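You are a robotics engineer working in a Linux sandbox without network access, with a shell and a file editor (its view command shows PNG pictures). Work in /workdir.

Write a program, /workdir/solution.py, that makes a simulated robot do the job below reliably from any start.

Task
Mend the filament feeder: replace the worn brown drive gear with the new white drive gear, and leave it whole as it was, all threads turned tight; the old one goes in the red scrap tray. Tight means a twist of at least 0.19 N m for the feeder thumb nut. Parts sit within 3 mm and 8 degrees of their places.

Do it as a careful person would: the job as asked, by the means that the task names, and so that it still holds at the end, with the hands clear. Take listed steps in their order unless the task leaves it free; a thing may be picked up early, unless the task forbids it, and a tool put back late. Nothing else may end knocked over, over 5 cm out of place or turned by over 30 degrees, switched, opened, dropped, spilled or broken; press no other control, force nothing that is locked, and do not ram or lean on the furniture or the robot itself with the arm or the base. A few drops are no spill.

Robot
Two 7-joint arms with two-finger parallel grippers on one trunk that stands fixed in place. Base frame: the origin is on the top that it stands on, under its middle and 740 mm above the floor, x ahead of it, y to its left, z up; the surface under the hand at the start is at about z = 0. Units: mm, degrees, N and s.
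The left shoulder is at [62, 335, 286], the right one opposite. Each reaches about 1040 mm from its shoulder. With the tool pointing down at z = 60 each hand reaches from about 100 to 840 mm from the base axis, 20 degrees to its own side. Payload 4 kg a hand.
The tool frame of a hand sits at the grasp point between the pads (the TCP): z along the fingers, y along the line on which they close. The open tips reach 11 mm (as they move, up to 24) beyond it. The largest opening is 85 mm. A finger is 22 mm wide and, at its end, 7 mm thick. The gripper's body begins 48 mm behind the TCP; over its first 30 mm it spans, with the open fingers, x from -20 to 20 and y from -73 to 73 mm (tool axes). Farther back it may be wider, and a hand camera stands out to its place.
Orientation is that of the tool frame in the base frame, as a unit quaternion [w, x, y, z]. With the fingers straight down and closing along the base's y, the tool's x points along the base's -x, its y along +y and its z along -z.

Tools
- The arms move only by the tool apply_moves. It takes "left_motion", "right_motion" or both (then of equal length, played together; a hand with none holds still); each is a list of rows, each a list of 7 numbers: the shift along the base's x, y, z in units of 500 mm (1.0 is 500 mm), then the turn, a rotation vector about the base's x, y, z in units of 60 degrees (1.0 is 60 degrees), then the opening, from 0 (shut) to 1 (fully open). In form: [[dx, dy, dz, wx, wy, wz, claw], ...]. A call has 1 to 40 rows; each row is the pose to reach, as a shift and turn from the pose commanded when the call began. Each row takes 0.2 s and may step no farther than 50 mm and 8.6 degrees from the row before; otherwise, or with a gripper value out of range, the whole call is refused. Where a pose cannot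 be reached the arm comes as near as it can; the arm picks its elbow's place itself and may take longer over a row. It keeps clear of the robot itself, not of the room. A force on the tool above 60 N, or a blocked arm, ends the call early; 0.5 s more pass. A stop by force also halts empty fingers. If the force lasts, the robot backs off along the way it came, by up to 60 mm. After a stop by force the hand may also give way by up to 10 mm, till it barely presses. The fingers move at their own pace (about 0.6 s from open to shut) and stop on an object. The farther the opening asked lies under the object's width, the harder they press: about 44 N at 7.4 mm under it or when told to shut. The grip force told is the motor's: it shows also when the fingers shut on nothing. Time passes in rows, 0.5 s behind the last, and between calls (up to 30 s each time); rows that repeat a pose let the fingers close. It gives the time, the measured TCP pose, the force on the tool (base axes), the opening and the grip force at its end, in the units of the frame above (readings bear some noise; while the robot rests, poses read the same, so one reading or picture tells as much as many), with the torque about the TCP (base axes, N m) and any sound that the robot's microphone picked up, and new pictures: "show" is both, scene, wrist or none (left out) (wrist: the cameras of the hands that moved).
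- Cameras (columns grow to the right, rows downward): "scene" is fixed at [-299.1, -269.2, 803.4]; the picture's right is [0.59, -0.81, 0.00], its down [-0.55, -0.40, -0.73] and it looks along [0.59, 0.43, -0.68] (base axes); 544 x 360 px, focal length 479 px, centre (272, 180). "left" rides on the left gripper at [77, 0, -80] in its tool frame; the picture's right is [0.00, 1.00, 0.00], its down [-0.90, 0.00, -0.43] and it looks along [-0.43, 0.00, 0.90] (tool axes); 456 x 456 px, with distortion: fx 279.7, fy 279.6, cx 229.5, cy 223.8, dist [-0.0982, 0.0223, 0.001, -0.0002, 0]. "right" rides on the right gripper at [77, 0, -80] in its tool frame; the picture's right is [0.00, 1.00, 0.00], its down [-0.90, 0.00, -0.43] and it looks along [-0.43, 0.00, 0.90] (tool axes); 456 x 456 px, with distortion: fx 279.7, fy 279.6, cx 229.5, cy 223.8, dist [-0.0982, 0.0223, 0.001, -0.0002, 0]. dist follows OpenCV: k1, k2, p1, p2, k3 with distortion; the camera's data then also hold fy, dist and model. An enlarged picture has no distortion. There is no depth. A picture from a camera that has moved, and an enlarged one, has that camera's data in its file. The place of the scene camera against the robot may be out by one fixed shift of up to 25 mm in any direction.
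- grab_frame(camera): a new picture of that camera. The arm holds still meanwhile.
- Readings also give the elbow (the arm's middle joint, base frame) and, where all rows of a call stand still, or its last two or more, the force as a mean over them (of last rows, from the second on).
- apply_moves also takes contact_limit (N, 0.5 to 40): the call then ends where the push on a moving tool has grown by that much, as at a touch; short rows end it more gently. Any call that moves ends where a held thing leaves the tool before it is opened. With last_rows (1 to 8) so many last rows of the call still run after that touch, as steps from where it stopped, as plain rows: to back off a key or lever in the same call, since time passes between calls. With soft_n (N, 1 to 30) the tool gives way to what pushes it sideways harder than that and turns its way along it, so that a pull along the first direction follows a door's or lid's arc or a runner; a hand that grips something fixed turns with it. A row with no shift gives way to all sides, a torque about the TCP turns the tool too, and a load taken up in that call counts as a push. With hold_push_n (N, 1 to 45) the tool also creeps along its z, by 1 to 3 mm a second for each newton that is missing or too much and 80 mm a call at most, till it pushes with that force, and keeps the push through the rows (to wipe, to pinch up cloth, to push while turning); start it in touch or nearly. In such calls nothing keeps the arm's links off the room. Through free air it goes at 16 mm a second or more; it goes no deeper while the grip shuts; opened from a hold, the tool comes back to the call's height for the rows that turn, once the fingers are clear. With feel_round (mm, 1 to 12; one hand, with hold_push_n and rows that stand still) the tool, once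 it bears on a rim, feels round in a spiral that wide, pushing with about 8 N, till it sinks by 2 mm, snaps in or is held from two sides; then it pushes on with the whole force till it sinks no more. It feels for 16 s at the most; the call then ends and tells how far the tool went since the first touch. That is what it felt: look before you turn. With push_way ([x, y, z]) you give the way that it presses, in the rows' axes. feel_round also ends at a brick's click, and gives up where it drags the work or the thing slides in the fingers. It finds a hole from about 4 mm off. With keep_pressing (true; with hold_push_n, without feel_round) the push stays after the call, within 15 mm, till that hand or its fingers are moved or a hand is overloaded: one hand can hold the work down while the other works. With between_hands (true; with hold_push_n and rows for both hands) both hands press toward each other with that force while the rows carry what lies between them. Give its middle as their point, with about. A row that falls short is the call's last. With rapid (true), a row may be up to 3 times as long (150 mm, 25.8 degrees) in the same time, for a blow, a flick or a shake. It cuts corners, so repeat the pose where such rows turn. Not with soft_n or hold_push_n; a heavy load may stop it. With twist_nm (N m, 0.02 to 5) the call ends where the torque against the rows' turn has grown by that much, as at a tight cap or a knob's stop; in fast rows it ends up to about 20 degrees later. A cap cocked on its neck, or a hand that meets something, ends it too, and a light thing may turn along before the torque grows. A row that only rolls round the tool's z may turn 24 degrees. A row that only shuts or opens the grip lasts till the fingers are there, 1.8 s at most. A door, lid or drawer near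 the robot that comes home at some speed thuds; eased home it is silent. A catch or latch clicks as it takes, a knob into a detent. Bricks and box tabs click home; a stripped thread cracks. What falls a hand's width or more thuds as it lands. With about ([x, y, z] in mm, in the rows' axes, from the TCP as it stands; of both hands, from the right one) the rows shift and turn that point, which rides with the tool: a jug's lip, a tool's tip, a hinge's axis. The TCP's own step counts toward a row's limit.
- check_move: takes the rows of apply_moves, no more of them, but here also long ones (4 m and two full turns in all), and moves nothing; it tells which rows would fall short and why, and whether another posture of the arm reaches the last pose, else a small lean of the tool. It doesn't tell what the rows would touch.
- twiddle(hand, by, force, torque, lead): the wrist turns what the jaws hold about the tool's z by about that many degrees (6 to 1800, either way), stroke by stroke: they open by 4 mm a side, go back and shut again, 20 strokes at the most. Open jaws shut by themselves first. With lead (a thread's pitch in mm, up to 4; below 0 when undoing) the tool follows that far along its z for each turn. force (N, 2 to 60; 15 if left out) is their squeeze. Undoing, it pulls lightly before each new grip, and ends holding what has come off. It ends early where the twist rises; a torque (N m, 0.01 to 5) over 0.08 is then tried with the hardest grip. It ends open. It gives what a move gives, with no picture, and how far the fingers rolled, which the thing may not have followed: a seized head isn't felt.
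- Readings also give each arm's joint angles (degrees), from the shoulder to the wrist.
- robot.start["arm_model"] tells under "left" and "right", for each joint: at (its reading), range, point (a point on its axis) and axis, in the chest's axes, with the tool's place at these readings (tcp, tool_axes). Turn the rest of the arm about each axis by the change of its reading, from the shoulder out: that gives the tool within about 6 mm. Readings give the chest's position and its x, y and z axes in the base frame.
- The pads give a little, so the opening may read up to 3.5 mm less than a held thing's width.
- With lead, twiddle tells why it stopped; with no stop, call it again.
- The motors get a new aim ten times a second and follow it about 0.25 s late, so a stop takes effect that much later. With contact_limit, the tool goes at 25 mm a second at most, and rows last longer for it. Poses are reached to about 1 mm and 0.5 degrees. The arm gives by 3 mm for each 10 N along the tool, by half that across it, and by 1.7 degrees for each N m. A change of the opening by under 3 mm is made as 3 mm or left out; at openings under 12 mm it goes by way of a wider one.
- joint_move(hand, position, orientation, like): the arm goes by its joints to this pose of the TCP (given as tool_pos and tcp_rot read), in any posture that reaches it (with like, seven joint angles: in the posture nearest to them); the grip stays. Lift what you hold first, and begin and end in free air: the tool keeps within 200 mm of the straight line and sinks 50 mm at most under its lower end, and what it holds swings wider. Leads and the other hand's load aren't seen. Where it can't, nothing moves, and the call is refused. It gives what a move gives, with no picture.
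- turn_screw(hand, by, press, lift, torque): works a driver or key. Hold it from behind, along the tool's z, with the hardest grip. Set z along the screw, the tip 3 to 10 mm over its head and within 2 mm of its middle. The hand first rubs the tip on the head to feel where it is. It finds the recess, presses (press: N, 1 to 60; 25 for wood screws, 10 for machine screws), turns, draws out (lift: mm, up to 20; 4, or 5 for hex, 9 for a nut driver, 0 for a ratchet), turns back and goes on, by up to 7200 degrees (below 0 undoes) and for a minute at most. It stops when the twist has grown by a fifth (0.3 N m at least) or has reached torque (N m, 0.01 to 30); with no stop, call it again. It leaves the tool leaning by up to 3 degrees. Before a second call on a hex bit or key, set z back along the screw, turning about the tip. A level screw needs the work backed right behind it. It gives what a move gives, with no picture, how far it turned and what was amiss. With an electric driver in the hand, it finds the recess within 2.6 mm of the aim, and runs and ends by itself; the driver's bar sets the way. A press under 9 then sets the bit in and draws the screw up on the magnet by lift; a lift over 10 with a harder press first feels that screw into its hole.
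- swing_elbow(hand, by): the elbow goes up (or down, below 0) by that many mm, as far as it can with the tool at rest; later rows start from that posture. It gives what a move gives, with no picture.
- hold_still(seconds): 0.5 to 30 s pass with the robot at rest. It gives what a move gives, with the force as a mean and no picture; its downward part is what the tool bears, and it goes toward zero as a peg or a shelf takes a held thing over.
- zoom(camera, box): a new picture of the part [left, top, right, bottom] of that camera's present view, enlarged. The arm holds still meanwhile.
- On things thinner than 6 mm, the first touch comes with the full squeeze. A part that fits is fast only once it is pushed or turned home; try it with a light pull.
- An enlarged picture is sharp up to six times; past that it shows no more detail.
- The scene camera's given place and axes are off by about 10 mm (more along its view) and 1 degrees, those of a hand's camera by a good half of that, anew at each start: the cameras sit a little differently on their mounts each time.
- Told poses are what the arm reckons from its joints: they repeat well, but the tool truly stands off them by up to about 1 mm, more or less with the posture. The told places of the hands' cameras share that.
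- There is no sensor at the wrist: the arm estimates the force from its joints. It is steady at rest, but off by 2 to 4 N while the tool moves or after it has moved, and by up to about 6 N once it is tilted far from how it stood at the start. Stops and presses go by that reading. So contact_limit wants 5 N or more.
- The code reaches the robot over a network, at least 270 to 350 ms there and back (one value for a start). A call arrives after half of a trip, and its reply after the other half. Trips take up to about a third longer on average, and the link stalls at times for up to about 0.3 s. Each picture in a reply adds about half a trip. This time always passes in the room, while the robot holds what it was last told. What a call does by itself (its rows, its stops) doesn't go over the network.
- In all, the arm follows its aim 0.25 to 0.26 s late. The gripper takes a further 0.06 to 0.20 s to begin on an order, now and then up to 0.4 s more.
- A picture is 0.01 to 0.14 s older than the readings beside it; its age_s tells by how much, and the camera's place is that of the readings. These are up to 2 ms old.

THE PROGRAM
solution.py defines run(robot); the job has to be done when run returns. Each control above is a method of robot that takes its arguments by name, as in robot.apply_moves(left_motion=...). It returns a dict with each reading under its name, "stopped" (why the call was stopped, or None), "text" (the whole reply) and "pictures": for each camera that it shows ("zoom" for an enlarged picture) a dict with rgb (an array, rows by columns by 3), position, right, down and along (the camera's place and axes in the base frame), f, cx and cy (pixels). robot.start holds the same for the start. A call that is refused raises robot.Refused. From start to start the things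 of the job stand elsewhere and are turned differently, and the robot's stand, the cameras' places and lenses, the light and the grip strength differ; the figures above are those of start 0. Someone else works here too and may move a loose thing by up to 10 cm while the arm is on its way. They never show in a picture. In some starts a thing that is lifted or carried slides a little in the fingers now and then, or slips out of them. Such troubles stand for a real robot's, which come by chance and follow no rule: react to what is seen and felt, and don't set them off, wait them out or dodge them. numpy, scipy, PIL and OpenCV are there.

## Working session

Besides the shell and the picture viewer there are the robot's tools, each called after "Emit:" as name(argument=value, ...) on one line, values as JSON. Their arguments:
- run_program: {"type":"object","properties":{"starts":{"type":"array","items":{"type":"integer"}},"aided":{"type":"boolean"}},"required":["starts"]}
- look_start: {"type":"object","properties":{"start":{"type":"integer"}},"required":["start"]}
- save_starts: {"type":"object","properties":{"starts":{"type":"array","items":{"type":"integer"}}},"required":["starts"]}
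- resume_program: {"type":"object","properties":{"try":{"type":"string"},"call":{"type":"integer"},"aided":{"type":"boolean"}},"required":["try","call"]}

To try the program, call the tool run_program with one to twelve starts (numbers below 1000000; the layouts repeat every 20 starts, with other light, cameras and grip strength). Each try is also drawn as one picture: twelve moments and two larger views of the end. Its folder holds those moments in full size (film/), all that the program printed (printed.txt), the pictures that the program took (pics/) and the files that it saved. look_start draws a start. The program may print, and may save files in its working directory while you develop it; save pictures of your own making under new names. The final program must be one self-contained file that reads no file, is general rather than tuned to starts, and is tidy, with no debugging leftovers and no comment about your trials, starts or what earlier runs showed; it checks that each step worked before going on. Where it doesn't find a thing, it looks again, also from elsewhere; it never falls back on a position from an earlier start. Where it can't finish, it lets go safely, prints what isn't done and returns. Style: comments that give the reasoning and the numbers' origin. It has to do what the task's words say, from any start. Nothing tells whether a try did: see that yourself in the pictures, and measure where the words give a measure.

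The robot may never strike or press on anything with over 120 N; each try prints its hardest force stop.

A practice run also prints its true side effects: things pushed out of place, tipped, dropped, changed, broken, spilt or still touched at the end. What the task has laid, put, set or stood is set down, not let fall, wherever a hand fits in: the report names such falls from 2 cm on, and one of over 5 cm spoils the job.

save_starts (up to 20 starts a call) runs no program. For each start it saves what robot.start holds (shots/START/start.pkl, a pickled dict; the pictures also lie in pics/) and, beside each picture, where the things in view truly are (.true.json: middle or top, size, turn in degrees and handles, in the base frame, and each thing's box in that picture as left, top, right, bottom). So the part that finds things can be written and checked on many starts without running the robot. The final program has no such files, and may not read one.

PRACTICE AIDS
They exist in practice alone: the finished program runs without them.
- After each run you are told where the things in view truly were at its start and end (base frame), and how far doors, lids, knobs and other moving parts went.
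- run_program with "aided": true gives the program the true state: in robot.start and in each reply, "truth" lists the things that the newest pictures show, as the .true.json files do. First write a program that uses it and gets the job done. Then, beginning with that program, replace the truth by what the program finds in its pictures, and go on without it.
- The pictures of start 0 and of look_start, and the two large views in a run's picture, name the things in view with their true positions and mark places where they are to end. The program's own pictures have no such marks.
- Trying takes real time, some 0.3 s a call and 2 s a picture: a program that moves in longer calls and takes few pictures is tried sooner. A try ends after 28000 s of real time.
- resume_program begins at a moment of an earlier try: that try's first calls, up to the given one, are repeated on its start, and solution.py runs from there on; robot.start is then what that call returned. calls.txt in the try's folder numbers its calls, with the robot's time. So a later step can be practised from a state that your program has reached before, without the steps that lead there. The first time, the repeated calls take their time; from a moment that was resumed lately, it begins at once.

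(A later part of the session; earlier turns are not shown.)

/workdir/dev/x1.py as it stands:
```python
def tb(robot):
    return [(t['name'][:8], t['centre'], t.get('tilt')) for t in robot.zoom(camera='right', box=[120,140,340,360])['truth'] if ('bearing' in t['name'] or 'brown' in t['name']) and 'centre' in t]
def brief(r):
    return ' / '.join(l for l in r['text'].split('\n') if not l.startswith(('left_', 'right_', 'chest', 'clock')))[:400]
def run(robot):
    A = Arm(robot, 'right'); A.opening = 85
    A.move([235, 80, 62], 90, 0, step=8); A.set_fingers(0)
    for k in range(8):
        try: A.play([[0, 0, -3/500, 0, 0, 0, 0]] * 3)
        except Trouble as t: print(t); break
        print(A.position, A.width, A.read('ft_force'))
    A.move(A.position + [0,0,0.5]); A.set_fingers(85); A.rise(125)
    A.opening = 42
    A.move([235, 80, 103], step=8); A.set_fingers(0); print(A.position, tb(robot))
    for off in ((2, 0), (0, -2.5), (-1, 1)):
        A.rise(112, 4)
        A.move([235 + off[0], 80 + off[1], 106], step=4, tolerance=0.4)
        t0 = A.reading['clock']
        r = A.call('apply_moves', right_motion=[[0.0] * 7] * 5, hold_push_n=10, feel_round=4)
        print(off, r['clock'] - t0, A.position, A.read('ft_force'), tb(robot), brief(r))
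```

```bash
cd /workdir; grep -l "twist_nm\|wrist_torque" dev/*.py; grep -n "twist_nm" -B8 -A12 dev/e1[0-3].py dev/x1.py dev/t*.py | head -120; ls runs | sed 's/_start.*//' | uniq -c | head -40 | tr '\n' ' '
```

```text
dev/base.py
dev/e9.py
dev/torque.py
dev/wrap.py
      1 002       1 003       1 004       1 005       1 006       1 007       1 008       1 009       1 010       1 011       3 012       8 013       8 014       1 015       3 016       1 017       1 018       1 019      12 020       8 021       4 022      12 023       6 024      12 025       1 026       8 027      12 028 
```

```bash
cd /workdir/runs; grep -v "check:" 028_start166/log.txt | sed -n '80,135p' | cut -c1-230
```

```text
  430.8 c160 free_hand
  432.6 c161   set_down .
  439.4 c164     swing_elbow [332.8, 12.2, 117.2] [68.6, 31.9, 25.4, 104.8, -18.2, 47.4, 55.7]
  444.1 c167     = travel ([329.99, -1.93, 28.39] 89.95 -64.00) J [-35.0, 95.0, -62.0, 134.0, -17.0, -16.0, 126.0]
  445.4 c169     = measure_hold False thumb nut by the wheel [0.27, 0.27] mid [-0.04, -0.0, 19.32] lean -190.9 w 24.3 F 47 m0 -10.53 TRUEHOLD [-1.5, -0.6, 17.8] tilt 128
  451.6 c172     apply_moves {'contact_limit': 6.5} [329.8, -1.8, 23.8] w 24.3 F [1.4, 0.5, 0.6] T [0.01, -0.05, -0.25] touch
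  455.1 c174 take_off thumb nut by the wheel
  455.1 c174   locate thumb nut by the wheel
  461.2 c178     = travel ([329.22, -7.49, 250.3] 89.95 0.00) J [74.0, 20.0, 33.0, 96.0, -12.0, 68.0, 52.0]
  461.2 c179     = whole [329.3, -7.9, 250.1] [74.0, 20.0, 33.0, 96.0, -12.0, 68.0, 52.0]
  466.1 c181     = travel ([314.9, 19.44, 250.3] -30.05 0.00) J [94.0, 28.0, 62.0, 94.0, -26.0, 73.0, -58.0]
  466.1 c182     = whole [314.7, 19.7, 250.3] [94.0, 28.0, 62.0, 94.0, -26.0, 73.0, -58.0]
  466.1 c182     search thumb nut by the wheel . . [329.83, 10.11, 0.0]
  466.1 c182       see_lying thumb nut by the wheel [330.0, 24.0, 0.0]
  469.0 c183         swing_elbow [315.5, 19.6, 249.9] [71.7, 20.7, 25.2, 93.5, -9.4, 68.0, -74.1]
  473.4 c185         = travel ([329.39, 13.84, 95.9] 89.95 0.00) J [47.0, 33.0, -7.0, 105.0, 6.0, 42.0, 32.0]
  479.5 c189         = travel ([321.51, 29.61, 95.9] -30.05 0.00) J [72.0, 35.0, 26.0, 105.0, -21.0, 45.0, -65.0]
  489.9 c194         = travel ([339.1, 28.55, 95.9] 209.95 0.00) J [27.0, 41.0, -40.0, 101.0, 33.0, 50.0, 129.0]
  491.2 c196         any_pose 5.4s near [330.0, 24.0, 7.0]
  491.2 c196         = accept False thumb nut by the wheel m0.23 mid [330.15, 24.08, 7.0] R(h-14.2 t180.0) TRUE [([330.0, 23.0, 7.0], 33.0, 180), ([235.0, 78.0, 86.0], -90.0, 0)]
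  491.2 c196       see_lying thumb nut by the wheel [50.0, 24.0, 0.0]
  504.4 c200         = travel ([49.39, 13.84, 295.9] 89.95 0.00) J [59.0, 9.0, -37.0, 101.0, 6.0, 72.0, -8.0]
  512.0 c206         = travel ([39.84, 24.61, 295.9] -0.05 0.00) J [70.0, 9.0, -27.0, 100.0, 4.0, 72.0, -98.0]
  522.9 c213         = travel ([60.16, 23.39, 295.9] 179.95 0.00) J [47.0, 13.0, -52.0, 99.0, 10.0, 73.0, 79.0]
  524.2 c215         any_pose 5.5s near [50.0, 24.0, 7.0]
  524.2 c215         = accept False thumb nut by the wheel m0.16 mid [33.05, 36.15, 30.67] R(h-165.0 t99.6) TRUE [([330.0, 23.0, 7.0], 33.0, 180), ([235.0, 78.0, 86.0], -90.0, 0)]
  524.2 c215       see_lying thumb nut by the wheel [140.0, 150.0, 0.0]
  532.3 c216         swing_elbow [60.4, 23.3, 295.9] [66.9, 9.1, -26.5, 99.9, 4.2, 72.2, 85.5]
  537.9 c220         = travel ([144.55, 140.9, 95.9] 119.95 0.00) J [73.0, 37.0, -10.0, 97.0, 8.0, 46.0, 34.0]
  545.8 c225         = travel ([131.51, 155.61, 95.9] -30.05 0.00) J [101.0, 40.0, 30.0, 95.0, -25.0, 52.0, -90.0]
  556.2 c230         = travel ([149.1, 154.55, 95.9] 209.95 0.00) J [59.0, 43.0, -34.0, 93.0, 29.0, 52.0, 106.0]
  557.5 c232         any_pose 4.9s near [140.0, 150.0, 7.0]
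  557.5 c232         = accept False thumb nut by the wheel m0.04 mid [124.73, 156.8, 9.01] R(h151.1 t19.7) TRUE [([330.0, 23.0, 7.0], 33.0, 180), ([235.0, 78.0, 86.0], -90.0, 0)]
  557.5 c232       see_lying thumb nut by the wheel [184.0, -4.0, 0.0]
  569.4 c236         = travel ([183.39, -14.16, 95.9] 89.95 0.00) J [65.0, 24.0, -5.0, 124.0, 4.0, 32.0, 18.0]
  575.9 c240         = travel ([175.51, 1.61, 95.9] -30.05 0.00) J [93.0, 27.0, 29.0, 122.0, -22.0, 36.0, -78.0]
  586.1 c245         = travel ([193.1, 0.55, 95.9] 209.95 0.00) J [41.0, 31.0, -37.0, 120.0, 30.0, 38.0, 112.0]
  587.4 c247         any_pose 5.2s near [184.0, -4.0, 7.0]
  587.4 c247         = accept False thumb nut by the wheel m0.10 mid [176.82, 1.64, 13.55] R(h-74.0 t101.6) TRUE [([330.0, 23.0, 7.0], 33.0, 180), ([235.0, 78.0, 86.0], -90.0, 0)]
  587.4 c247     survey False
  596.3 c249       swing_elbow [192.6, 0.4, 330.5] [25.7, 11.5, -51.2, 93.9, 9.2, 79.0, 131.6]
  600.3 c252       = whole [340.4, -379.5, 329.6] [-17.0, -3.0, -6.0, 105.0, -1.0, 78.0, 141.0]
  603.2 c255       = whole [309.8, -158.6, 330.4] [6.0, 0.0, -28.0, 102.0, 0.0, 78.0, 136.0]
  607.8 c259       = whole [270.0, 40.1, 330.7] [33.0, 20.0, -40.0, 82.0, 13.0, 82.0, 107.0]
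  610.4 c262       = whole [239.7, 225.5, 329.6] [60.0, 44.0, -35.0, 43.0, 24.0, 98.0, 97.0]
  617.2 c266       = whole [379.9, 159.7, 329.8] [55.0, 40.0, -4.0, 44.0, 2.0, 96.0, -38.0]
  622.5 c270       = whole [410.4, -81.3, 329.5] [35.0, 17.0, -0.0, 83.0, 0.0, 81.0, -25.0]
  626.4 c274       = whole [420.6, -329.0, 330.3] [11.0, 7.0, 12.0, 95.0, -1.0, 78.0, 1.0]
  626.4 c274     search thumb nut by the wheel . . [329.83, 10.11, 0.0]
  626.4 c274       see_lying thumb nut by the wheel [240.0, 52.0, 0.0]
  631.5 c276         = travel ([239.39, 41.84, 95.9] 89.95 0.00) J [51.0, 32.0, -18.0, 110.0, 14.0, 41.0, 12.0]
  641.2 c282         = travel ([235.45, 61.1, 95.9] -60.05 0.00) J [81.0, 33.0, 22.0, 108.0, -17.0, 42.0, -109.0]
  653.4 c289         = travel ([250.16, 51.39, 95.9] 179.95 0.00) J [37.0, 39.0, -40.0, 106.0, 34.0, 48.0, 85.0]
  654.7 c291         any_pose 6.3s near [240.0, 52.0, 7.0]
  654.7 c291         = accept False thumb nut by the wheel m0.12 mid [227.6, 60.7, 19.39] R(h13.4 t94.1) TRUE [([330.0, 23.0, 7.0], 33.0, 180), ([235.0, 78.0, 86.0], -90.0, 0)]
  654.7 c291       see_lying thumb nut by the wheel [748.0, -466.0, 0.0]
```

```bash
cd /workdir/runs; f(){ grep -v "check:" $1/log.txt | awk -v a=$2 -v b=$3 '{n=substr($2,2)+0} n>=a && n<=b' | cut -c1-${4:-210}; }; echo 171; f 028_start171 488 530; grep "check:" 028_start171/log.txt | tail -4 | cut -c1-220; echo 173; f 028_start173 276 366
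```

```text
171
 1420.4 c489     = travel ([-70.92, 126.1, 129.3] -0.07 0.00) J [106.0, 33.0, 0.0, 96.0, 0.0, 50.0, -107.0]
 1421.8 c491     = accept True feed wheel m0.60 mid [6.9, 125.19, 9.5] R(h-122.9 t0.0) TRUE [([8.0, 126.0, 10.0], -97.0, 0)]
 1427.0 c493   = travel ([5.23, 128.08, 31.3] 119.93 8) J [82.0, 48.0, -29.0, 93.0, 29.0, 55.0, -3.0]
 1432.2 c497   = measure_hold True feed wheel [0.47, 0.47] mid [-0.07, -0.0, 22.95] lean 7.7 w 31.4 F 42 m0 -5.55 TRUEHOLD [-0.2, 0.9, 22.5] tilt 0
 1432.2 c497   = grip post [234.76, 169.92, 0.0]
 1432.2 c497   lift
 1436.2 c500     = measure_hold True feed wheel [0.47, 0.47] mid [-0.08, 0.0, 22.82] lean 8.1 w 31.4 F 42 m0 -5.64 TRUEHOLD [-0.5, 0.8, 22.7] tilt 0
 1436.2 c500   slide_on feed wheel
 1439.4 c502     apply_moves {} [5.5, 128.6, 141.2] w 0.0 F [-1.0, -1.5, -1.0] T [0.19, -0.16, -0.22] ['stopped in row 4 (right hand): the held thing left the tool; the commanded pose is now the measured one']
 1439.4 c502     TROUBLE stopped in row 4 (right hand): the held thing left the tool; the commanded pose is now the measured one
 1439.4 c502 free_hand
 1440.8 c503 put_on feed wheel
 1440.8 c503   locate feed wheel
 1444.3 c506     = travel ([7.02, 108.15, 250.3] 89.93 0.00) J [76.0, 24.0, -30.0, 90.0, 12.0, 69.0, -18.0]
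 1444.3 c507     = whole [6.4, 108.4, 250.0] [76.0, 24.0, -30.0, 90.0, 12.0, 69.0, -18.0]
 1446.7 c509     = travel ([-1.66, 110.55, 250.3] 59.93 0.00) J [82.0, 24.0, -23.0, 90.0, 10.0, 69.0, -47.0]
 1446.7 c510     = whole [-1.4, 110.4, 250.0] [82.0, 24.0, -23.0, 90.0, 10.0, 69.0, -47.0]
 1446.7 c510     search feed wheel . . [7.14, 125.55, 0.0]
 1446.7 c510       see_lying feed wheel [-2.0, 66.0, 0.0]
 1450.4 c513         = travel ([-2.11, 58.2, 303.8] 89.93 0.00) J [75.0, 15.0, -31.0, 92.0, 8.0, 75.0, -17.0]
 1456.4 c519         = travel ([-9.8, 66.11, 303.8] -0.07 0.00) J [87.0, 14.0, -17.0, 91.0, 4.0, 75.0, -105.0]
 1457.8 c524         TROUBLE the hand has no room there or does not reach
 1457.8 c524         any_pose 2.0s near [-2.0, 66.0, 9.5]
 1457.8 c524         = accept True feed wheel m0.57 mid [-3.32, 64.74, 10.31] R(h-9.1 t177.0) TRUE [([-2.0, 65.0, 10.0], 85.0, 180)]
 1457.8 c524   TROUBLE the hand has no room there or does not reach
 1457.8 c524 free_hand
 1457.8 c524 put_on feed wheel
 1457.8 c524   locate feed wheel
 1465.3 c526     = travel ([-3.38, 47.83, 350.3] 89.93 0.00) J [74.0, 12.0, -32.0, 87.0, 6.0, 83.0, -16.0]
 1465.3 c527     = whole [-3.5, 47.8, 350.9] [74.0, 12.0, -32.0, 87.0, 6.0, 83.0, -16.0]
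 1617.9 c643         check: right hand would fall short: row 4, 5, 6, 7 (row 4: the arm would meet the robot's body; short by 0.0 mm and 3.0 degrees; another posture of the arm reaches the
 1624.0 c648         check: right hand would fall short: row 4, 5, 6, 7, 8 (row 4: the arm would meet the robot's body; short by 0.0 mm and 5.0 degrees; no clear posture reaches the last p
 1624.0 c649         check: right hand would fall short: row 4, 5, 6, 7 (row 4: the arm would meet the robot's body; short by 1.0 mm and 15.0 degrees; another posture of the arm reaches th
 1624.0 c650         check: right hand would fall short: row 5, 6, 7, 8, 9 (row 5: the arm would meet the robot's body; short by 2.0 mm and 37.0 degrees; no clear posture reaches the last 
173
  781.7 c277     = travel ([348.47, -296.1, 178.16] 90.04 0.00) J [-2.0, 9.0, -10.0, 124.0, 2.0, 47.0, 80.0]
  783.0 c279     = accept True scrap tray m0.65 mid [348.5, -250.43, 14.0] R(h-89.9 t0.0) TRUE [([350.0, -250.0, 14.0], -90.0, 0)]
  783.0 c279 STEP 7
  783.0 c279 put_on white drive gear
  783.0 c279   locate white drive gear
  789.1 c282     = travel ([144.89, 3.22, 142.15] 120.04 0.00) J [52.0, 22.0, -31.0, 118.0, 16.0, 44.0, 27.0]
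  790.5 c284     = accept True white drive gear m0.57 mid [107.04, 70.82, 16.0] R(h1.9 t0.0) TRUE [([107.0, 72.0, 16.0], -142.0, 0)]
  795.2 c286   = travel ([109.93, 72.5, 49.3] 30.04 8) J [74.0, 37.0, -6.0, 108.0, -4.0, 41.0, -46.0]
  798.7 c288   TROUBLE the fingers did not get the white drive gear
  798.7 c288 free_hand
  800.2 c289 put_on white drive gear
  800.2 c289   locate white drive gear
  804.0 c291     = travel ([145.94, 3.49, 142.15] 120.04 0.00) J [52.0, 22.0, -30.0, 118.0, 16.0, 44.0, 29.0]
  805.4 c293     = accept False white drive gear m0.04 mid [102.49, 63.11, 16.0] R(h9.2 t0.0) TRUE [([134.0, 14.0, 16.0], -142.0, 0)]
  808.4 c295     = travel ([122.41, 61.93, 250.15] 150.04 0.00) J [51.0, 20.0, -40.0, 98.0, 14.0, 67.0, 55.0]
  808.4 c296     = whole [122.3, 62.3, 250.9] [51.0, 20.0, -40.0, 98.0, 14.0, 67.0, 55.0]
  812.4 c298     = travel ([115.94, 86.2, 250.15] 240.04 0.00) J [42.0, 31.0, -63.0, 94.0, 29.0, 73.0, 130.0]
  812.4 c299     = whole [116.6, 86.2, 249.8] [42.0, 31.0, -63.0, 94.0, 29.0, 73.0, 130.0]
  812.4 c299     search white drive gear . . [107.04, 70.82, 0.0]
  816.3 c300       swing_elbow [115.9, 86.1, 249.7] [82.6, 18.2, 0.8, 95.5, -0.5, 66.2, 158.0]
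  821.5 c302       = travel ([136.02, -65.76, 242.15] 90.04 0.00) J [89.0, -0.0, 15.0, 120.0, 0.0, 60.0, 16.0]
  822.9 c304       = accept True white drive gear m0.54 mid [133.13, 12.71, 16.0] R(h2.3 t0.0) TRUE [([134.0, 14.0, 16.0], -142.0, 0)]
  826.1 c306   = travel ([133.13, 12.71, 48.0] 60.04 0) J [90.0, 30.0, 17.0, 124.0, -18.0, 28.0, 0.0]
  830.9 c310   = measure_hold True white drive gear [0.35] mid [-0.14, -0.0, 32.4] lean -0.7 w 18.9 F 47 m0 -1.24 TRUEHOLD [0.6, -0.4, 32.4] tilt 0
  830.9 c310   = grip post [234.87, 128.7, 0.0]
  830.9 c310   lift
  834.2 c313     = measure_hold True white drive gear [0.34] mid [-0.14, 0.0, 32.66] lean -0.1 w 18.9 F 47 m0 -1.09 TRUEHOLD [1.7, -0.2, 32.1] tilt 0
  834.2 c313   slide_on white drive gear
  839.9 c316     apply_moves {} [235.4, 128.7, 142.7] w 0.0 F [-0.2, -1.2, 0.3] T [0.17, -0.12, 0.07] ['stopped in row 6 (right hand): the held thing left the tool; the commanded pose is now the measured one']
  839.9 c316     TROUBLE stopped in row 6 (right hand): the held thing left the tool; the commanded pose is now the measured one
  839.9 c316 free_hand
  840.8 c317   apply_moves {} [235.4, 127.9, 150.1] w 0.0 F [-0.8, -0.4, 0.2] T [-0.06, -0.19, 0.12] ['stopped in row 1 (right hand): the held thing left the tool; the commanded pose is now the measured one']
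  840.8 c317   TROUBLE stopped in row 1 (right hand): the held thing left the tool; the commanded pose is now the measured one
  840.8 c317 free_hand
  842.0 c318 put_on white drive gear
  842.0 c318   locate white drive gear
  844.0 c320     = travel ([234.87, 128.7, 165.0] 90.04 0.00) J [79.0, 32.0, 15.0, 90.0, -9.0, 59.0, 29.0]
  845.3 c322     = accept False white drive gear m0.18 mid [234.87, 128.7, 60.9] R(h4.1 t0.0) TRUE [([463.0, 178.0, 16.0], -142.0, 180)]
  848.4 c324     = travel ([235.38, 110.44, 250.15] 90.04 0.00) J [78.0, 25.0, 15.0, 85.0, -7.0, 70.0, 28.0]
  848.4 c325     = whole [235.2, 110.4, 250.2] [78.0, 25.0, 15.0, 85.0, -7.0, 70.0, 28.0]
  853.2 c327     = travel ([220.03, 137.1, 250.15] -29.96 0.00) J [98.0, 32.0, 45.0, 82.0, -22.0, 75.0, -82.0]
  853.2 c328     = whole [220.1, 137.3, 249.9] [98.0, 32.0, 45.0, 82.0, -22.0, 75.0, -82.0]
  853.2 c328     search white drive gear . . [235.4, 128.21, 0.0]
  853.2 c328       see_lying white drive gear [212.0, 12.0, -0.0]
  858.3 c330         = travel ([211.97, 12.25, 131.18] 90.04 0.00) J [76.0, 23.0, 14.0, 115.0, -7.0, 43.0, 32.0]
  864.9 c334         = travel ([212.23, 11.9, 131.18] -29.96 0.00) J [99.0, 28.0, 46.0, 116.0, -27.0, 48.0, -68.0]
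  875.4 c339         = travel ([211.8, 11.85, 131.18] 210.04 0.00) J [53.0, 24.0, -18.0, 115.0, 11.0, 43.0, 133.0]
  876.7 c341         any_pose 2.0s near [212.0, 12.0, 16.0]
  876.7 c341         = accept False white drive gear m0.01 mid [221.63, 35.36, 16.0] R(h-4.3 t180.0) TRUE [([463.0, 178.0, 16.0], -142.0, 180)]
  876.7 c341       see_lying white drive gear [210.0, -104.0, -0.0]
  883.7 c343         = travel ([209.97, -103.75, 131.18] 90.04 0.00) J [65.0, 12.0, 10.0, 133.0, -4.0, 35.0, 39.0]
  890.1 c347         = travel ([210.23, -104.1, 131.18] -29.96 0.00) J [86.0, 13.0, 36.0, 133.0, -13.0, 36.0, -71.0]
  900.6 c352         = travel ([209.8, -104.15, 131.18] 210.04 0.00) J [44.0, 13.0, -14.0, 132.0, 5.0, 36.0, 148.0]
  901.9 c354         any_pose 1.9s near [210.0, -104.0, 16.0]
  901.9 c354         = accept False white drive gear m-0.04 mid [214.17, -85.68, 24.18] R(h6.4 t0.0) TRUE [([463.0, 178.0, 16.0], -142.0, 180)]
  901.9 c354       see_lying white drive gear [24.0, 228.0, -0.0]
  911.1 c359         = travel ([23.85, 228.2, 331.18] 120.04 0.00) J [94.0, 36.0, 1.0, 52.0, -1.0, 92.0, 27.0]
  912.4 c365         TROUBLE the hand has no room there or does not reach
```

```bash
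cd /workdir/runs; f(){ grep -v "check:" $1/log.txt | awk -v a=$2 -v b=$3 '{n=substr($2,2)+0} n>=a && n<=b' | cut -c1-${4:-210}; }; echo 184; f 028_start184 172 190;  f 028_start184 400 490; echo 175; f 028_start175 540 572
```

```text
184
  573.7 c174   = accept True thumb nut by the gear m0.69 mid [234.3, -22.15, 90.88] R(h108.8 t0.0) TRUE [([231.0, 210.0, 7.0], -92.0, 0), ([235.0, -22.0, 90.0], 106.0, 0)]
  626.2 c176   twiddle {'hand': 'right', 'by': -1800, 'force': 15, 'lead': -1.0} [234.2, -22.1, 118.7] w 24.8 F [0.1, 0.5, 0.9] T [-0.04, 0.32, -0.09] ['fingers rolled: -540.0', 'stopped: it has come off its th
  626.2 c176   lift
  628.6 c179     = measure_hold False thumb nut by the gear [0.18, 0.2] mid [-0.02, -0.0, 20.99] lean 0.3 w 24.8 F 41 m0 2.57 TRUEHOLD [-0.1, -1.0, 21.9] tilt 0
  628.6 c179     TROUBLE the thumb nut by the gear does not sit in the fingers as it should
  628.6 c179 free_hand
  632.5 c180   set_down .
  634.0 c181     swing_elbow [234.9, -22.3, 140.5] [11.4, 47.1, -79.5, 116.0, 52.1, 65.4, 174.9]
  643.2 c185     = travel ([310.0, -99.91, 33.99] 90.04 0.00) J [27.0, 33.0, -21.0, 126.0, 27.0, 25.0, 21.0]
  644.5 c187     = measure_hold True thumb nut by the gear [0.68] mid [-0.02, 0.0, 21.7] lean 0.2 w 24.8 F 41 m0 2.95 TRUEHOLD [0.2, 1.1, 22.1] tilt 1
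  649.5 c190     apply_moves {'contact_limit': 6.5} [310.1, -99.8, 29.2] w 24.8 F [-1.0, 1.0, 1.2] T [-0.01, 0.24, 0.12] touch
  922.6 c400     apply_moves {'contact_limit': 6.5} [235.1, 32.1, 103.8] w 21.9 F [1.9, -1.3, 1.2] T [0.34, 0.43, 0.11] touch
  925.0 c401     apply_moves {'contact_limit': 14} [234.9, 32.5, 101.3] w 21.9 F [0.9, -1.8, 1.4] T [0.49, 0.21, 0.16] touch
  925.0 c401   = slide_on foot [234.8, 31.34, 76.0]
  928.6 c404   = travel ([234.8, 29.8, 165.0] 90.04 0.00) J [49.0, 24.0, -20.0, 108.0, 10.0, 50.0, 16.0]
  930.0 c406   = accept True thrust bearing m0.52 mid [234.8, 29.8, 69.28] R(h89.4 t0.0) TRUE [([237.0, 32.0, 79.0], -94.0, 44)]
  930.0 c406   press thrust bearing 30
  932.2 c408     = travel ([234.8, 29.8, 103.0] 90.04 0.00) J [50.0, 29.0, -18.0, 111.0, 13.0, 42.0, 13.0]
  934.0 c409     apply_moves {'contact_limit': 6.5} [235.1, 30.8, 109.2] w 12.8 F [0.3, -1.8, 1.6] T [0.35, 0.19, 0.11] touch
  937.2 c410     apply_moves {'hold_push_n': 30} [235.5, 31.5, 107.0] w 14.8 F [-0.7, -5.3, 28.4] T [0.05, 0.44, 0.15] touch
  939.4 c412     apply_moves {} [234.4, 29.6, 104.2] w 12.8 F [2.0, -1.8, 1.4] T [0.37, 0.45, -0.13] ['stopped in row 1 (right hand): the held thing left the tool; the commanded pose is now the measured one']
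  939.4 c412     TROUBLE stopped in row 1 (right hand): the held thing left the tool; the commanded pose is now the measured one
  939.4 c412 free_hand
  940.9 c413 put_on thrust bearing
  940.9 c413   locate thrust bearing
  942.8 c415     = travel ([234.8, 29.8, 165.0] 90.04 0.00) J [49.0, 24.0, -21.0, 107.0, 11.0, 51.0, 16.0]
  944.2 c417     = accept False thrust bearing m0.21 mid [234.8, 29.8, 65.71] R(h89.4 t0.0) TRUE [([252.0, 31.0, 67.0], -78.0, 90)]
  946.5 c419     = travel ([234.61, 13.36, 250.15] 90.04 0.00) J [45.0, 16.0, -23.0, 101.0, 6.0, 65.0, 20.0]
  946.5 c420     = whole [234.5, 12.9, 250.7] [45.0, 16.0, -23.0, 101.0, 6.0, 65.0, 20.0]
  951.5 c422     = travel ([220.66, 38.19, 250.15] -29.96 0.00) J [64.0, 16.0, -3.0, 98.0, 0.0, 66.0, -97.0]
  951.5 c423     = whole [220.9, 38.9, 249.4] [64.0, 16.0, -3.0, 98.0, 0.0, 66.0, -97.0]
  951.5 c423     search thrust bearing . . [234.8, 29.8, 76.0]
  951.5 c423       see_lying thrust bearing [210.0, 2.0, 34.0]
  956.8 c425         = travel ([209.81, -7.84, 124.15] 90.04 0.00) J [44.0, 24.0, -27.0, 118.0, 17.0, 41.0, 8.0]
  963.2 c429         = travel ([201.57, 7.09, 124.15] -29.96 0.00) J [71.0, 22.0, 5.0, 118.0, -3.0, 40.0, -94.0]
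  973.6 c434         = travel ([218.62, 6.75, 124.15] 210.04 0.00) J [25.0, 37.0, -58.0, 114.0, 41.0, 52.0, 105.0]
  975.0 c436         any_pose 3.5s near [210.0, 2.0, 37.5]
  975.0 c436         = accept False thrust bearing m0.21 mid [213.48, 2.55, 44.85] R(h-88.7 t76.3) TRUE [([252.0, 31.0, 67.0], -78.0, 90)]
  975.0 c436       see_lying thrust bearing [118.0, 84.0, 0.0]
  981.8 c437         swing_elbow [218.9, 7.3, 124.2] [55.9, 24.3, -11.4, 115.3, 6.9, 41.3, 138.3]
  987.3 c440         = travel ([117.81, 74.16, 90.15] 90.04 0.00) J [95.0, 32.0, 19.0, 112.0, -16.0, 39.0, 24.0]
  993.9 c444         = travel ([109.57, 89.09, 90.15] -29.96 0.00) J [118.0, 41.0, 53.0, 110.0, -42.0, 51.0, -73.0]
  997.8 c447         swing_elbow [110.1, 89.0, 90.2] [100.4, 33.2, 24.9, 109.4, -20.4, 41.6, -93.8]
 1005.7 c450         = travel ([127.84, 83.81, 90.15] 180.04 0.00) J [57.0, 37.0, -34.0, 108.0, 29.0, 44.0, 72.0]
 1007.1 c452         any_pose 3.3s near [118.0, 84.0, 3.5]
 1007.1 c452         = accept True thrust bearing m0.40 mid [113.42, 89.01, 13.81] R(h177.1 t81.8) TRUE [([252.0, 31.0, 67.0], -78.0, 90)]
 1013.2 c454   = travel ([110.5, 89.03, 34.9] 179.63 8) J [71.0, 38.0, -26.0, 110.0, 38.0, 41.0, 58.0]
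 1018.5 c456   TROUBLE the fingers did not get the thrust bearing
 1018.5 c456 free_hand
 1019.6 c457   apply_moves {} [110.8, 88.5, 55.3] w 0.0 F [0.8, -1.8, 1.1] T [0.49, 0.4, -0.1] ['stopped in row 3 (right hand): the held thing left the tool; the commanded pose is now the measured one']
 1019.6 c457   TROUBLE stopped in row 3 (right hand): the held thing left the tool; the commanded pose is now the measured one
 1019.6 c457 free_hand
 1021.1 c458 put_on thrust bearing
 1021.1 c458   locate thrust bearing
 1025.0 c460     = travel ([116.69, 72.54, 250.15] 90.04 0.00) J [70.0, 18.0, -16.0, 97.0, 5.0, 66.0, 3.0]
 1025.0 c461     = whole [116.4, 73.3, 250.4] [70.0, 18.0, -16.0, 97.0, 5.0, 66.0, 3.0]
 1030.2 c463     = travel ([102.74, 97.37, 250.15] -29.96 0.00) J [90.0, 19.0, 7.0, 94.0, -2.0, 67.0, -112.0]
 1030.2 c464     = whole [102.8, 97.4, 250.3] [90.0, 19.0, 7.0, 94.0, -2.0, 67.0, -112.0]
 1030.2 c464     search thrust bearing . . [116.88, 88.98, 13.31]
 1030.2 c464       see_lying thrust bearing [210.0, 6.0, 34.0]
 1035.5 c466         = travel ([209.81, -3.84, 124.15] 90.04 0.00) J [54.0, 23.0, -15.0, 118.0, 10.0, 40.0, 15.0]
 1042.1 c470         = travel ([201.57, 11.09, 124.15] -29.96 0.00) J [79.0, 23.0, 15.0, 117.0, -9.0, 41.0, -88.0]
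 1052.5 c475         = travel ([218.62, 10.75, 124.15] 210.04 0.00) J [31.0, 33.0, -48.0, 114.0, 33.0, 48.0, 112.0]
 1053.8 c477         any_pose 3.4s near [210.0, 6.0, 37.5]
 1053.8 c477         = accept False thrust bearing m0.23 mid [213.54, 2.54, 44.49] R(h104.3 t64.1) TRUE []
 1053.8 c477       see_lying thrust bearing [118.0, 92.0, 0.0]
 1063.3 c480         = travel ([117.81, 82.16, 90.15] 90.04 0.00) J [73.0, 32.0, -12.0, 110.0, 10.0, 39.0, -1.0]
 1069.9 c484         = travel ([109.57, 97.09, 90.15] -29.96 0.00) J [98.0, 34.0, 21.0, 108.0, -17.0, 42.0, -97.0]
 1079.7 c489         = travel ([127.84, 91.81, 90.15] 180.04 0.00) J [56.0, 38.0, -36.0, 107.0, 31.0, 46.0, 70.0]
175
 1509.6 c540   = accept True feed wheel m0.59 mid [185.17, 221.21, 94.25] R(h93.5 t0.0) TRUE [([185.0, 220.0, 95.0], -90.0, 0)]
 1509.6 c540   press feed wheel 30
 1512.1 c542     = travel ([185.17, 221.21, 128.75] 89.99 0.00) J [67.0, 45.0, -19.0, 74.0, 14.0, 64.0, 2.0]
 1514.0 c543     apply_moves {'contact_limit': 6.5} [184.9, 221.4, 128.7] w 13.6 F [0.9, -0.8, 2.7] T [0.09, 0.08, -0.17] touch
 1517.2 c544     apply_moves {'hold_push_n': 30} [184.8, 221.8, 128.2] w 13.6 F [-1.1, -10.4, 30.9] T [-0.36, 0.1, -0.16] touch
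 1520.5 c547   press feed wheel 45
 1521.9 c549     = travel ([185.17, 221.21, 129.2] 89.99 0.00) J [67.0, 45.0, -19.0, 74.0, 15.0, 63.0, 2.0]
 1523.8 c550     apply_moves {'contact_limit': 6.5} [185.7, 222.6, 128.9] w 13.6 F [1.2, -1.7, 1.3] T [0.13, 0.09, -0.12] touch
 1526.7 c551     apply_moves {'hold_push_n': 45} [185.2, 224.3, 127.3] w 13.6 F [-0.7, -0.6, 0.2] T [0.03, -0.26, -0.22] ['heard: snap', 'stopped in row 11 (right hand): the force on the tool passed its limit a
 1526.7 c551     TROUBLE stopped in row 11 (right hand): the force on the tool passed its limit at 67 N (the readings are from after the stop); the commanded pose is now the measured one
 1526.7 c551 free_hand
 1528.3 c552 put_on feed wheel
 1528.3 c552   locate feed wheel
 1530.3 c554     = travel ([185.17, 221.21, 165.0] 89.99 0.00) J [67.0, 43.0, -19.0, 72.0, 14.0, 67.0, 3.0]
 1531.6 c556     = accept True feed wheel m0.59 mid [185.17, 221.21, 93.2] R(h93.3 t0.0) TRUE [([185.0, 220.0, 94.0], -90.0, 0)]
 1533.6 c558   = travel ([185.17, 221.21, 165.0] 89.99 0.00) J [67.0, 43.0, -19.0, 72.0, 14.0, 67.0, 3.0]
 1534.9 c560   = accept True feed wheel m0.59 mid [185.17, 221.21, 93.25] R(h93.3 t0.0) TRUE [([185.0, 220.0, 94.0], -90.0, 0)]
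 1534.9 c560   press feed wheel 30
 1537.4 c562     = travel ([185.17, 221.21, 127.75] 89.99 0.00) J [67.0, 45.0, -19.0, 74.0, 15.0, 63.0, 3.0]
 1539.5 c563     apply_moves {'contact_limit': 6.5} [185.8, 220.1, 127.4] w 12.8 F [-0.5, -1.9, 0.3] T [0.05, -0.31, -0.19] touch
 1542.7 c564     apply_moves {'hold_push_n': 30} [185.7, 220.5, 127.3] w 12.8 F [-1.4, -13.7, 29.5] T [-0.31, -0.14, -0.18] touch
 1546.1 c567   press feed wheel 45
 1547.4 c569     = travel ([185.17, 221.21, 128.3] 89.99 0.00) J [67.0, 45.0, -19.0, 74.0, 14.0, 64.0, 3.0]
 1549.6 c570     apply_moves {'contact_limit': 6.5} [185.4, 220.9, 127.4] w 12.8 F [-0.6, -1.5, 1.9] T [0.07, -0.16, -0.12] touch
 1552.8 c571     apply_moves {'hold_push_n': 45} [185.6, 221.0, 127.3] w 13.2 F [-2.8, -17.0, 45.5] T [-0.42, 0.07, -0.08] touch
```

```bash
cd /workdir/runs; f(){ grep -v "check:" $1/log.txt | awk -v a=$2 -v b=$3 '{n=substr($2,2)+0} n>=a && n<=b' | cut -c1-${4:-210}; }; echo 184; f 028_start184 360 401 170; echo 173;  f 028_start173 366 3000 190 | grep -v "travel\|whole\|swing\|any_pose\|has no room" | head -90
```

```text
184
  871.2 c360     apply_moves {'contact_limit': 14} [234.3, 31.7, 91.2] w 18.9 F [-0.6, -1.3, 1.7] T [0.14, 0.33, 0.13] touch
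  875.3 c363     apply_moves {'contact_limit': 6.5} [234.4, 31.8, 82.8] w 18.9 F [-1.4, -1.5, 1.8] T [0.39, 0.24, 0.18] touch
  875.3 c363   = slide_on foot [234.51, 30.01, 33.65]
  879.0 c366   = travel ([234.8, 29.8, 165.0] 90.04 0.00) J [49.0, 24.0, -20.0, 107.0, 11.0, 51.0, 16.0]
  880.3 c368   = accept True white drive gear m0.49 mid [234.8, 29.8, 49.28] R(h3.8 t0.0) TRUE [([235.0, 30.0, 50.0], -140.0, 0)]
  880.3 c368 STEP 8
  880.3 c368 put_on thrust bearing
  880.3 c368   locate thrust bearing
  884.0 c370     = travel ([349.65, -76.52, 117.15] 90.04 0.00) J [28.0, 27.0, -18.0, 114.0, 12.0, 41.0, 37.0]
  885.3 c372     = accept True thrust bearing m0.84 mid [349.85, 0.11, 3.5] R(h88.4 t0.0) TRUE [([351.0, 0.0, 4.0], -91.0, 0)]
  888.4 c374   = travel ([349.85, 0.11, 25.5] 90.04 0) J [39.0, 39.0, -14.0, 107.0, 15.0, 36.0, 28.0]
  894.1 c378   = measure_hold True thrust bearing [0.78] mid [-0.91, -0.0, 21.8] lean -2.3 w 21.9 F 41 m0 2.72 TRUEHOLD [-0.4, 1.0, 21.3] tilt 0
  894.1 c378   = grip post [234.8, 29.8, 0.0]
  894.1 c378   lift
  897.5 c381     = measure_hold True thrust bearing [0.75] mid [-0.91, -0.0, 22.18] lean -0.6 w 21.9 F 42 m0 2.74 TRUEHOLD [-0.6, 1.1, 21.4] tilt 0
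  897.5 c381   slide_on thrust bearing
  902.0 c384     = travel ([234.8, 30.88, 101.17] 90.16 0.00) J [51.0, 29.0, -18.0, 111.0, 13.0, 43.0, 14.0]
  903.3 c386     = measure_hold True thrust bearing [0.78] mid [-0.9, -0.0, 21.81] lean -0.3 w 21.9 F 42 m0 2.73 TRUEHOLD [-0.1, 0.7, 21.1] tilt 0
  909.2 c390     apply_moves {'contact_limit': 6.5} [234.5, 30.5, 102.4] w 21.9 F [-1.4, 0.3, 2.4] T [0.12, 0.06, 0.14] touch
  911.1 c391     apply_moves {'contact_limit': 14} [234.6, 30.3, 102.4] w 21.9 F [-1.6, 0.4, 3.3] T [0.09, -0.01, 0.16] touch
  915.7 c395     apply_moves {'contact_limit': 6.5} [236.6, 30.9, 103.9] w 21.9 F [0.8, -1.3, 1.7] T [0.49, 0.24, -0.01] touch
  917.8 c396     apply_moves {'contact_limit': 14} [236.5, 30.9, 103.7] w 21.9 F [-0.4, -2.1, 1.1] T [0.52, 0.1, 0.01] touch
  922.6 c400     apply_moves {'contact_limit': 6.5} [235.1, 32.1, 103.8] w 21.9 F [1.9, -1.3, 1.2] T [0.34, 0.43, 0.11] touch
  925.0 c401     apply_moves {'contact_limit': 14} [234.9, 32.5, 101.3] w 21.9 F [0.9, -1.8, 1.4] T [0.49, 0.21, 0.16] touch
  925.0 c401   = slide_on foot [234.8, 31.34, 76.0]
173
  912.4 c370       see_lying white drive gear [448.0, 180.0, -0.0]
  912.4 c380     survey False
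  952.6 c405     search white drive gear . . [235.4, 128.21, 0.0]
  952.6 c405       see_lying white drive gear [606.0, 40.0, -0.0]
  952.6 c413       see_lying white drive gear [140.0, 98.0, -0.0]
  979.7 c426         = accept False white drive gear m-0.10 mid [140.0, 98.0, 32.0] R(h0.0 t0.0) TRUE [([463.0, 178.0, 16.0], -142.0, 180)]
  979.7 c426       see_lying white drive gear [152.0, 216.0, -0.0]
 1008.4 c444         = accept False white drive gear m0.06 mid [171.56, 199.54, 29.37] R(h12.4 t76.3) TRUE [([463.0, 178.0, 16.0], -142.0, 180)]
 1008.4 c444       see_lying white drive gear [396.0, -156.0, -0.0]
 1034.5 c458         = accept False white drive gear m0.00 mid [381.75, -182.57, 16.0] R(h6.4 t0.0) TRUE [([463.0, 178.0, 16.0], -142.0, 180)]
 1034.5 c458     survey True
 1066.9 c483     search white drive gear . . [235.4, 128.21, 0.0]
 1066.9 c483       see_lying white drive gear [176.0, 28.0, -0.0]
 1090.6 c496         = accept False white drive gear m0.02 mid [198.26, 51.75, 16.0] R(h2.7 t0.0) TRUE [([463.0, 178.0, 16.0], -142.0, 180)]
 1090.6 c496       see_lying white drive gear [158.0, 200.0, -0.0]
 1119.3 c511         = accept False white drive gear m0.11 mid [180.76, 180.25, 30.29] R(h-32.5 t107.3) TRUE [([463.0, 178.0, 16.0], -142.0, 180)]
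 1119.3 c511       see_lying white drive gear [626.0, 42.0, -0.0]
 1119.3 c519       see_lying white drive gear [150.0, 94.0, -0.0]
 1149.5 c533         = accept False white drive gear m-0.02 mid [170.36, 92.94, 29.14] R(h0.2 t180.0) TRUE [([463.0, 178.0, 16.0], -142.0, 180)]
 1149.5 c533     TROUBLE the white drive gear was not found
 1149.5 c533 free_hand
 1153.0 c534 put_on white drive gear
 1153.0 c534   locate white drive gear
 1153.0 c534     survey False
 1183.2 c558     search white drive gear . . None
 1183.2 c558       see_lying white drive gear [606.0, 40.0, -0.0]
 1183.2 c566       see_lying white drive gear [448.0, 174.0, -0.0]
 1210.5 c580         = accept True white drive gear m0.58 mid [461.54, 175.82, 16.0] R(h-10.1 t180.0) TRUE [([463.0, 178.0, 16.0], -142.0, 180)]
 1224.0 c587   = measure_hold True white drive gear [0.33] mid [-4.67, -0.0, 16.6] lean -148.1 w 63.2 F 47 m0 -2.09 TRUEHOLD [-2.3, 1.4, 15.1] tilt 179
 1224.0 c587   = grip post [234.87, 128.7, 0.0]
 1224.0 c587   lift
 1227.4 c590     = measure_hold True white drive gear [0.33, 0.33] mid [-4.88, -0.0, 16.27] lean -145.9 w 63.2 F 46 m0 -3.09 TRUEHOLD [-3.2, 0.9, 15.2] tilt 179
 1227.4 c590   set_down .
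 1253.2 c603     = measure_hold True white drive gear [0.32, 0.32] mid [-4.88, -0.04, 16.06] lean -145.7 w 63.2 F 47 m0 -2.64 TRUEHOLD [-2.1, -0.4, 14.6] tilt 147
 1259.9 c606     apply_moves {'contact_limit': 6.5} [139.6, -24.8, 33.3] w 63.2 F [-0.4, -0.4, 2.1] T [0.04, 0.03, 0.21] touch
 1261.3 c607   locate white drive gear
 1269.5 c614     search white drive gear . . [139.69, -38.12, 0.0]
 1269.5 c614       see_lying white drive gear [148.0, -12.0, -0.0]
 1295.1 c628         = accept True white drive gear m0.51 mid [138.66, -21.97, 16.0] R(h7.6 t180.0) TRUE [([139.0, -20.0, 16.0], 127.0, 180)]
 1308.1 c636   TROUBLE the fingers did not get the white drive gear
 1308.1 c636 free_hand
 1313.5 c640 put_on white drive gear
 1313.5 c640   locate white drive gear
 1325.7 c647     search white drive gear . . [138.66, -21.97, 32.0]
 1325.7 c647       see_lying white drive gear [150.0, -14.0, -0.0]
 1349.9 c661         = accept True white drive gear m0.42 mid [140.09, -22.79, 16.1] R(h55.7 t179.4) TRUE [([141.0, -21.0, 16.0], 126.0, 180)]
 1361.6 c669   TROUBLE the fingers did not get the white drive gear
 1361.6 c669 free_hand
 1367.3 c673 put_on white drive gear
 1367.3 c673   locate white drive gear
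 1379.5 c680     search white drive gear . . [140.03, -22.63, 32.1]
 1379.5 c680       see_lying white drive gear [152.0, -14.0, -0.0]
 1404.4 c694         = accept True white drive gear m0.47 mid [142.22, -23.5, 16.08] R(h175.3 t179.5) TRUE [([143.0, -22.0, 16.0], 126.0, 180)]
 1417.2 c704   = measure_hold True white drive gear [0.32, 0.32] mid [-1.5, 0.0, 16.05] lean -166.0 w 63.2 F 47 m0 -2.68 TRUEHOLD [-1.5, 0.8, 16.2] tilt 179
 1417.2 c704   = grip post [234.87, 128.7, 0.0]
 1417.2 c704   lift
 1422.9 c708     = measure_hold True white drive gear [0.3, 0.3] mid [-1.45, 0.0, 16.22] lean -163.2 w 63.2 F 46 m0 -2.99 TRUEHOLD [-1.5, 0.8, 15.7] tilt 178
 1422.9 c708   set_down .
 1422.9 c2030 free_hand
 1880.7 c2032   set_down .
 1890.8 c2038     = measure_hold True white drive gear [0.19, 0.23] mid [-4.53, -0.1, 17.73] lean -134.5 w 62.8 F 45 m0 -1.99 TRUEHOLD [-0.5, 1.0, 16.4] tilt 96
 1898.4 c2041     apply_moves {'contact_limit': 6.5} [319.8, -70.2, 42.7] w 62.8 F [0.4, -0.6, 0.3] T [0.05, 0.0, 0.34] touch
 1901.3 c2043 put_on white drive gear
 1901.3 c2043   locate white drive gear
 1914.0 c2053     search white drive gear . . [319.98, -79.3, 0.0]
 1914.0 c2053       see_lying white drive gear [318.0, -44.0, -0.0]
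 1930.0 c2071         = accept True white drive gear m0.55 mid [323.76, -47.72, 16.13] R(h-176.2 t179.2) TRUE [([325.0, -48.0, 16.0], -20.0, 180)]
 1944.7 c2075   TROUBLE the fingers did not get the white drive gear
 1944.7 c2075 free_hand
 1953.6 c2081 end
```

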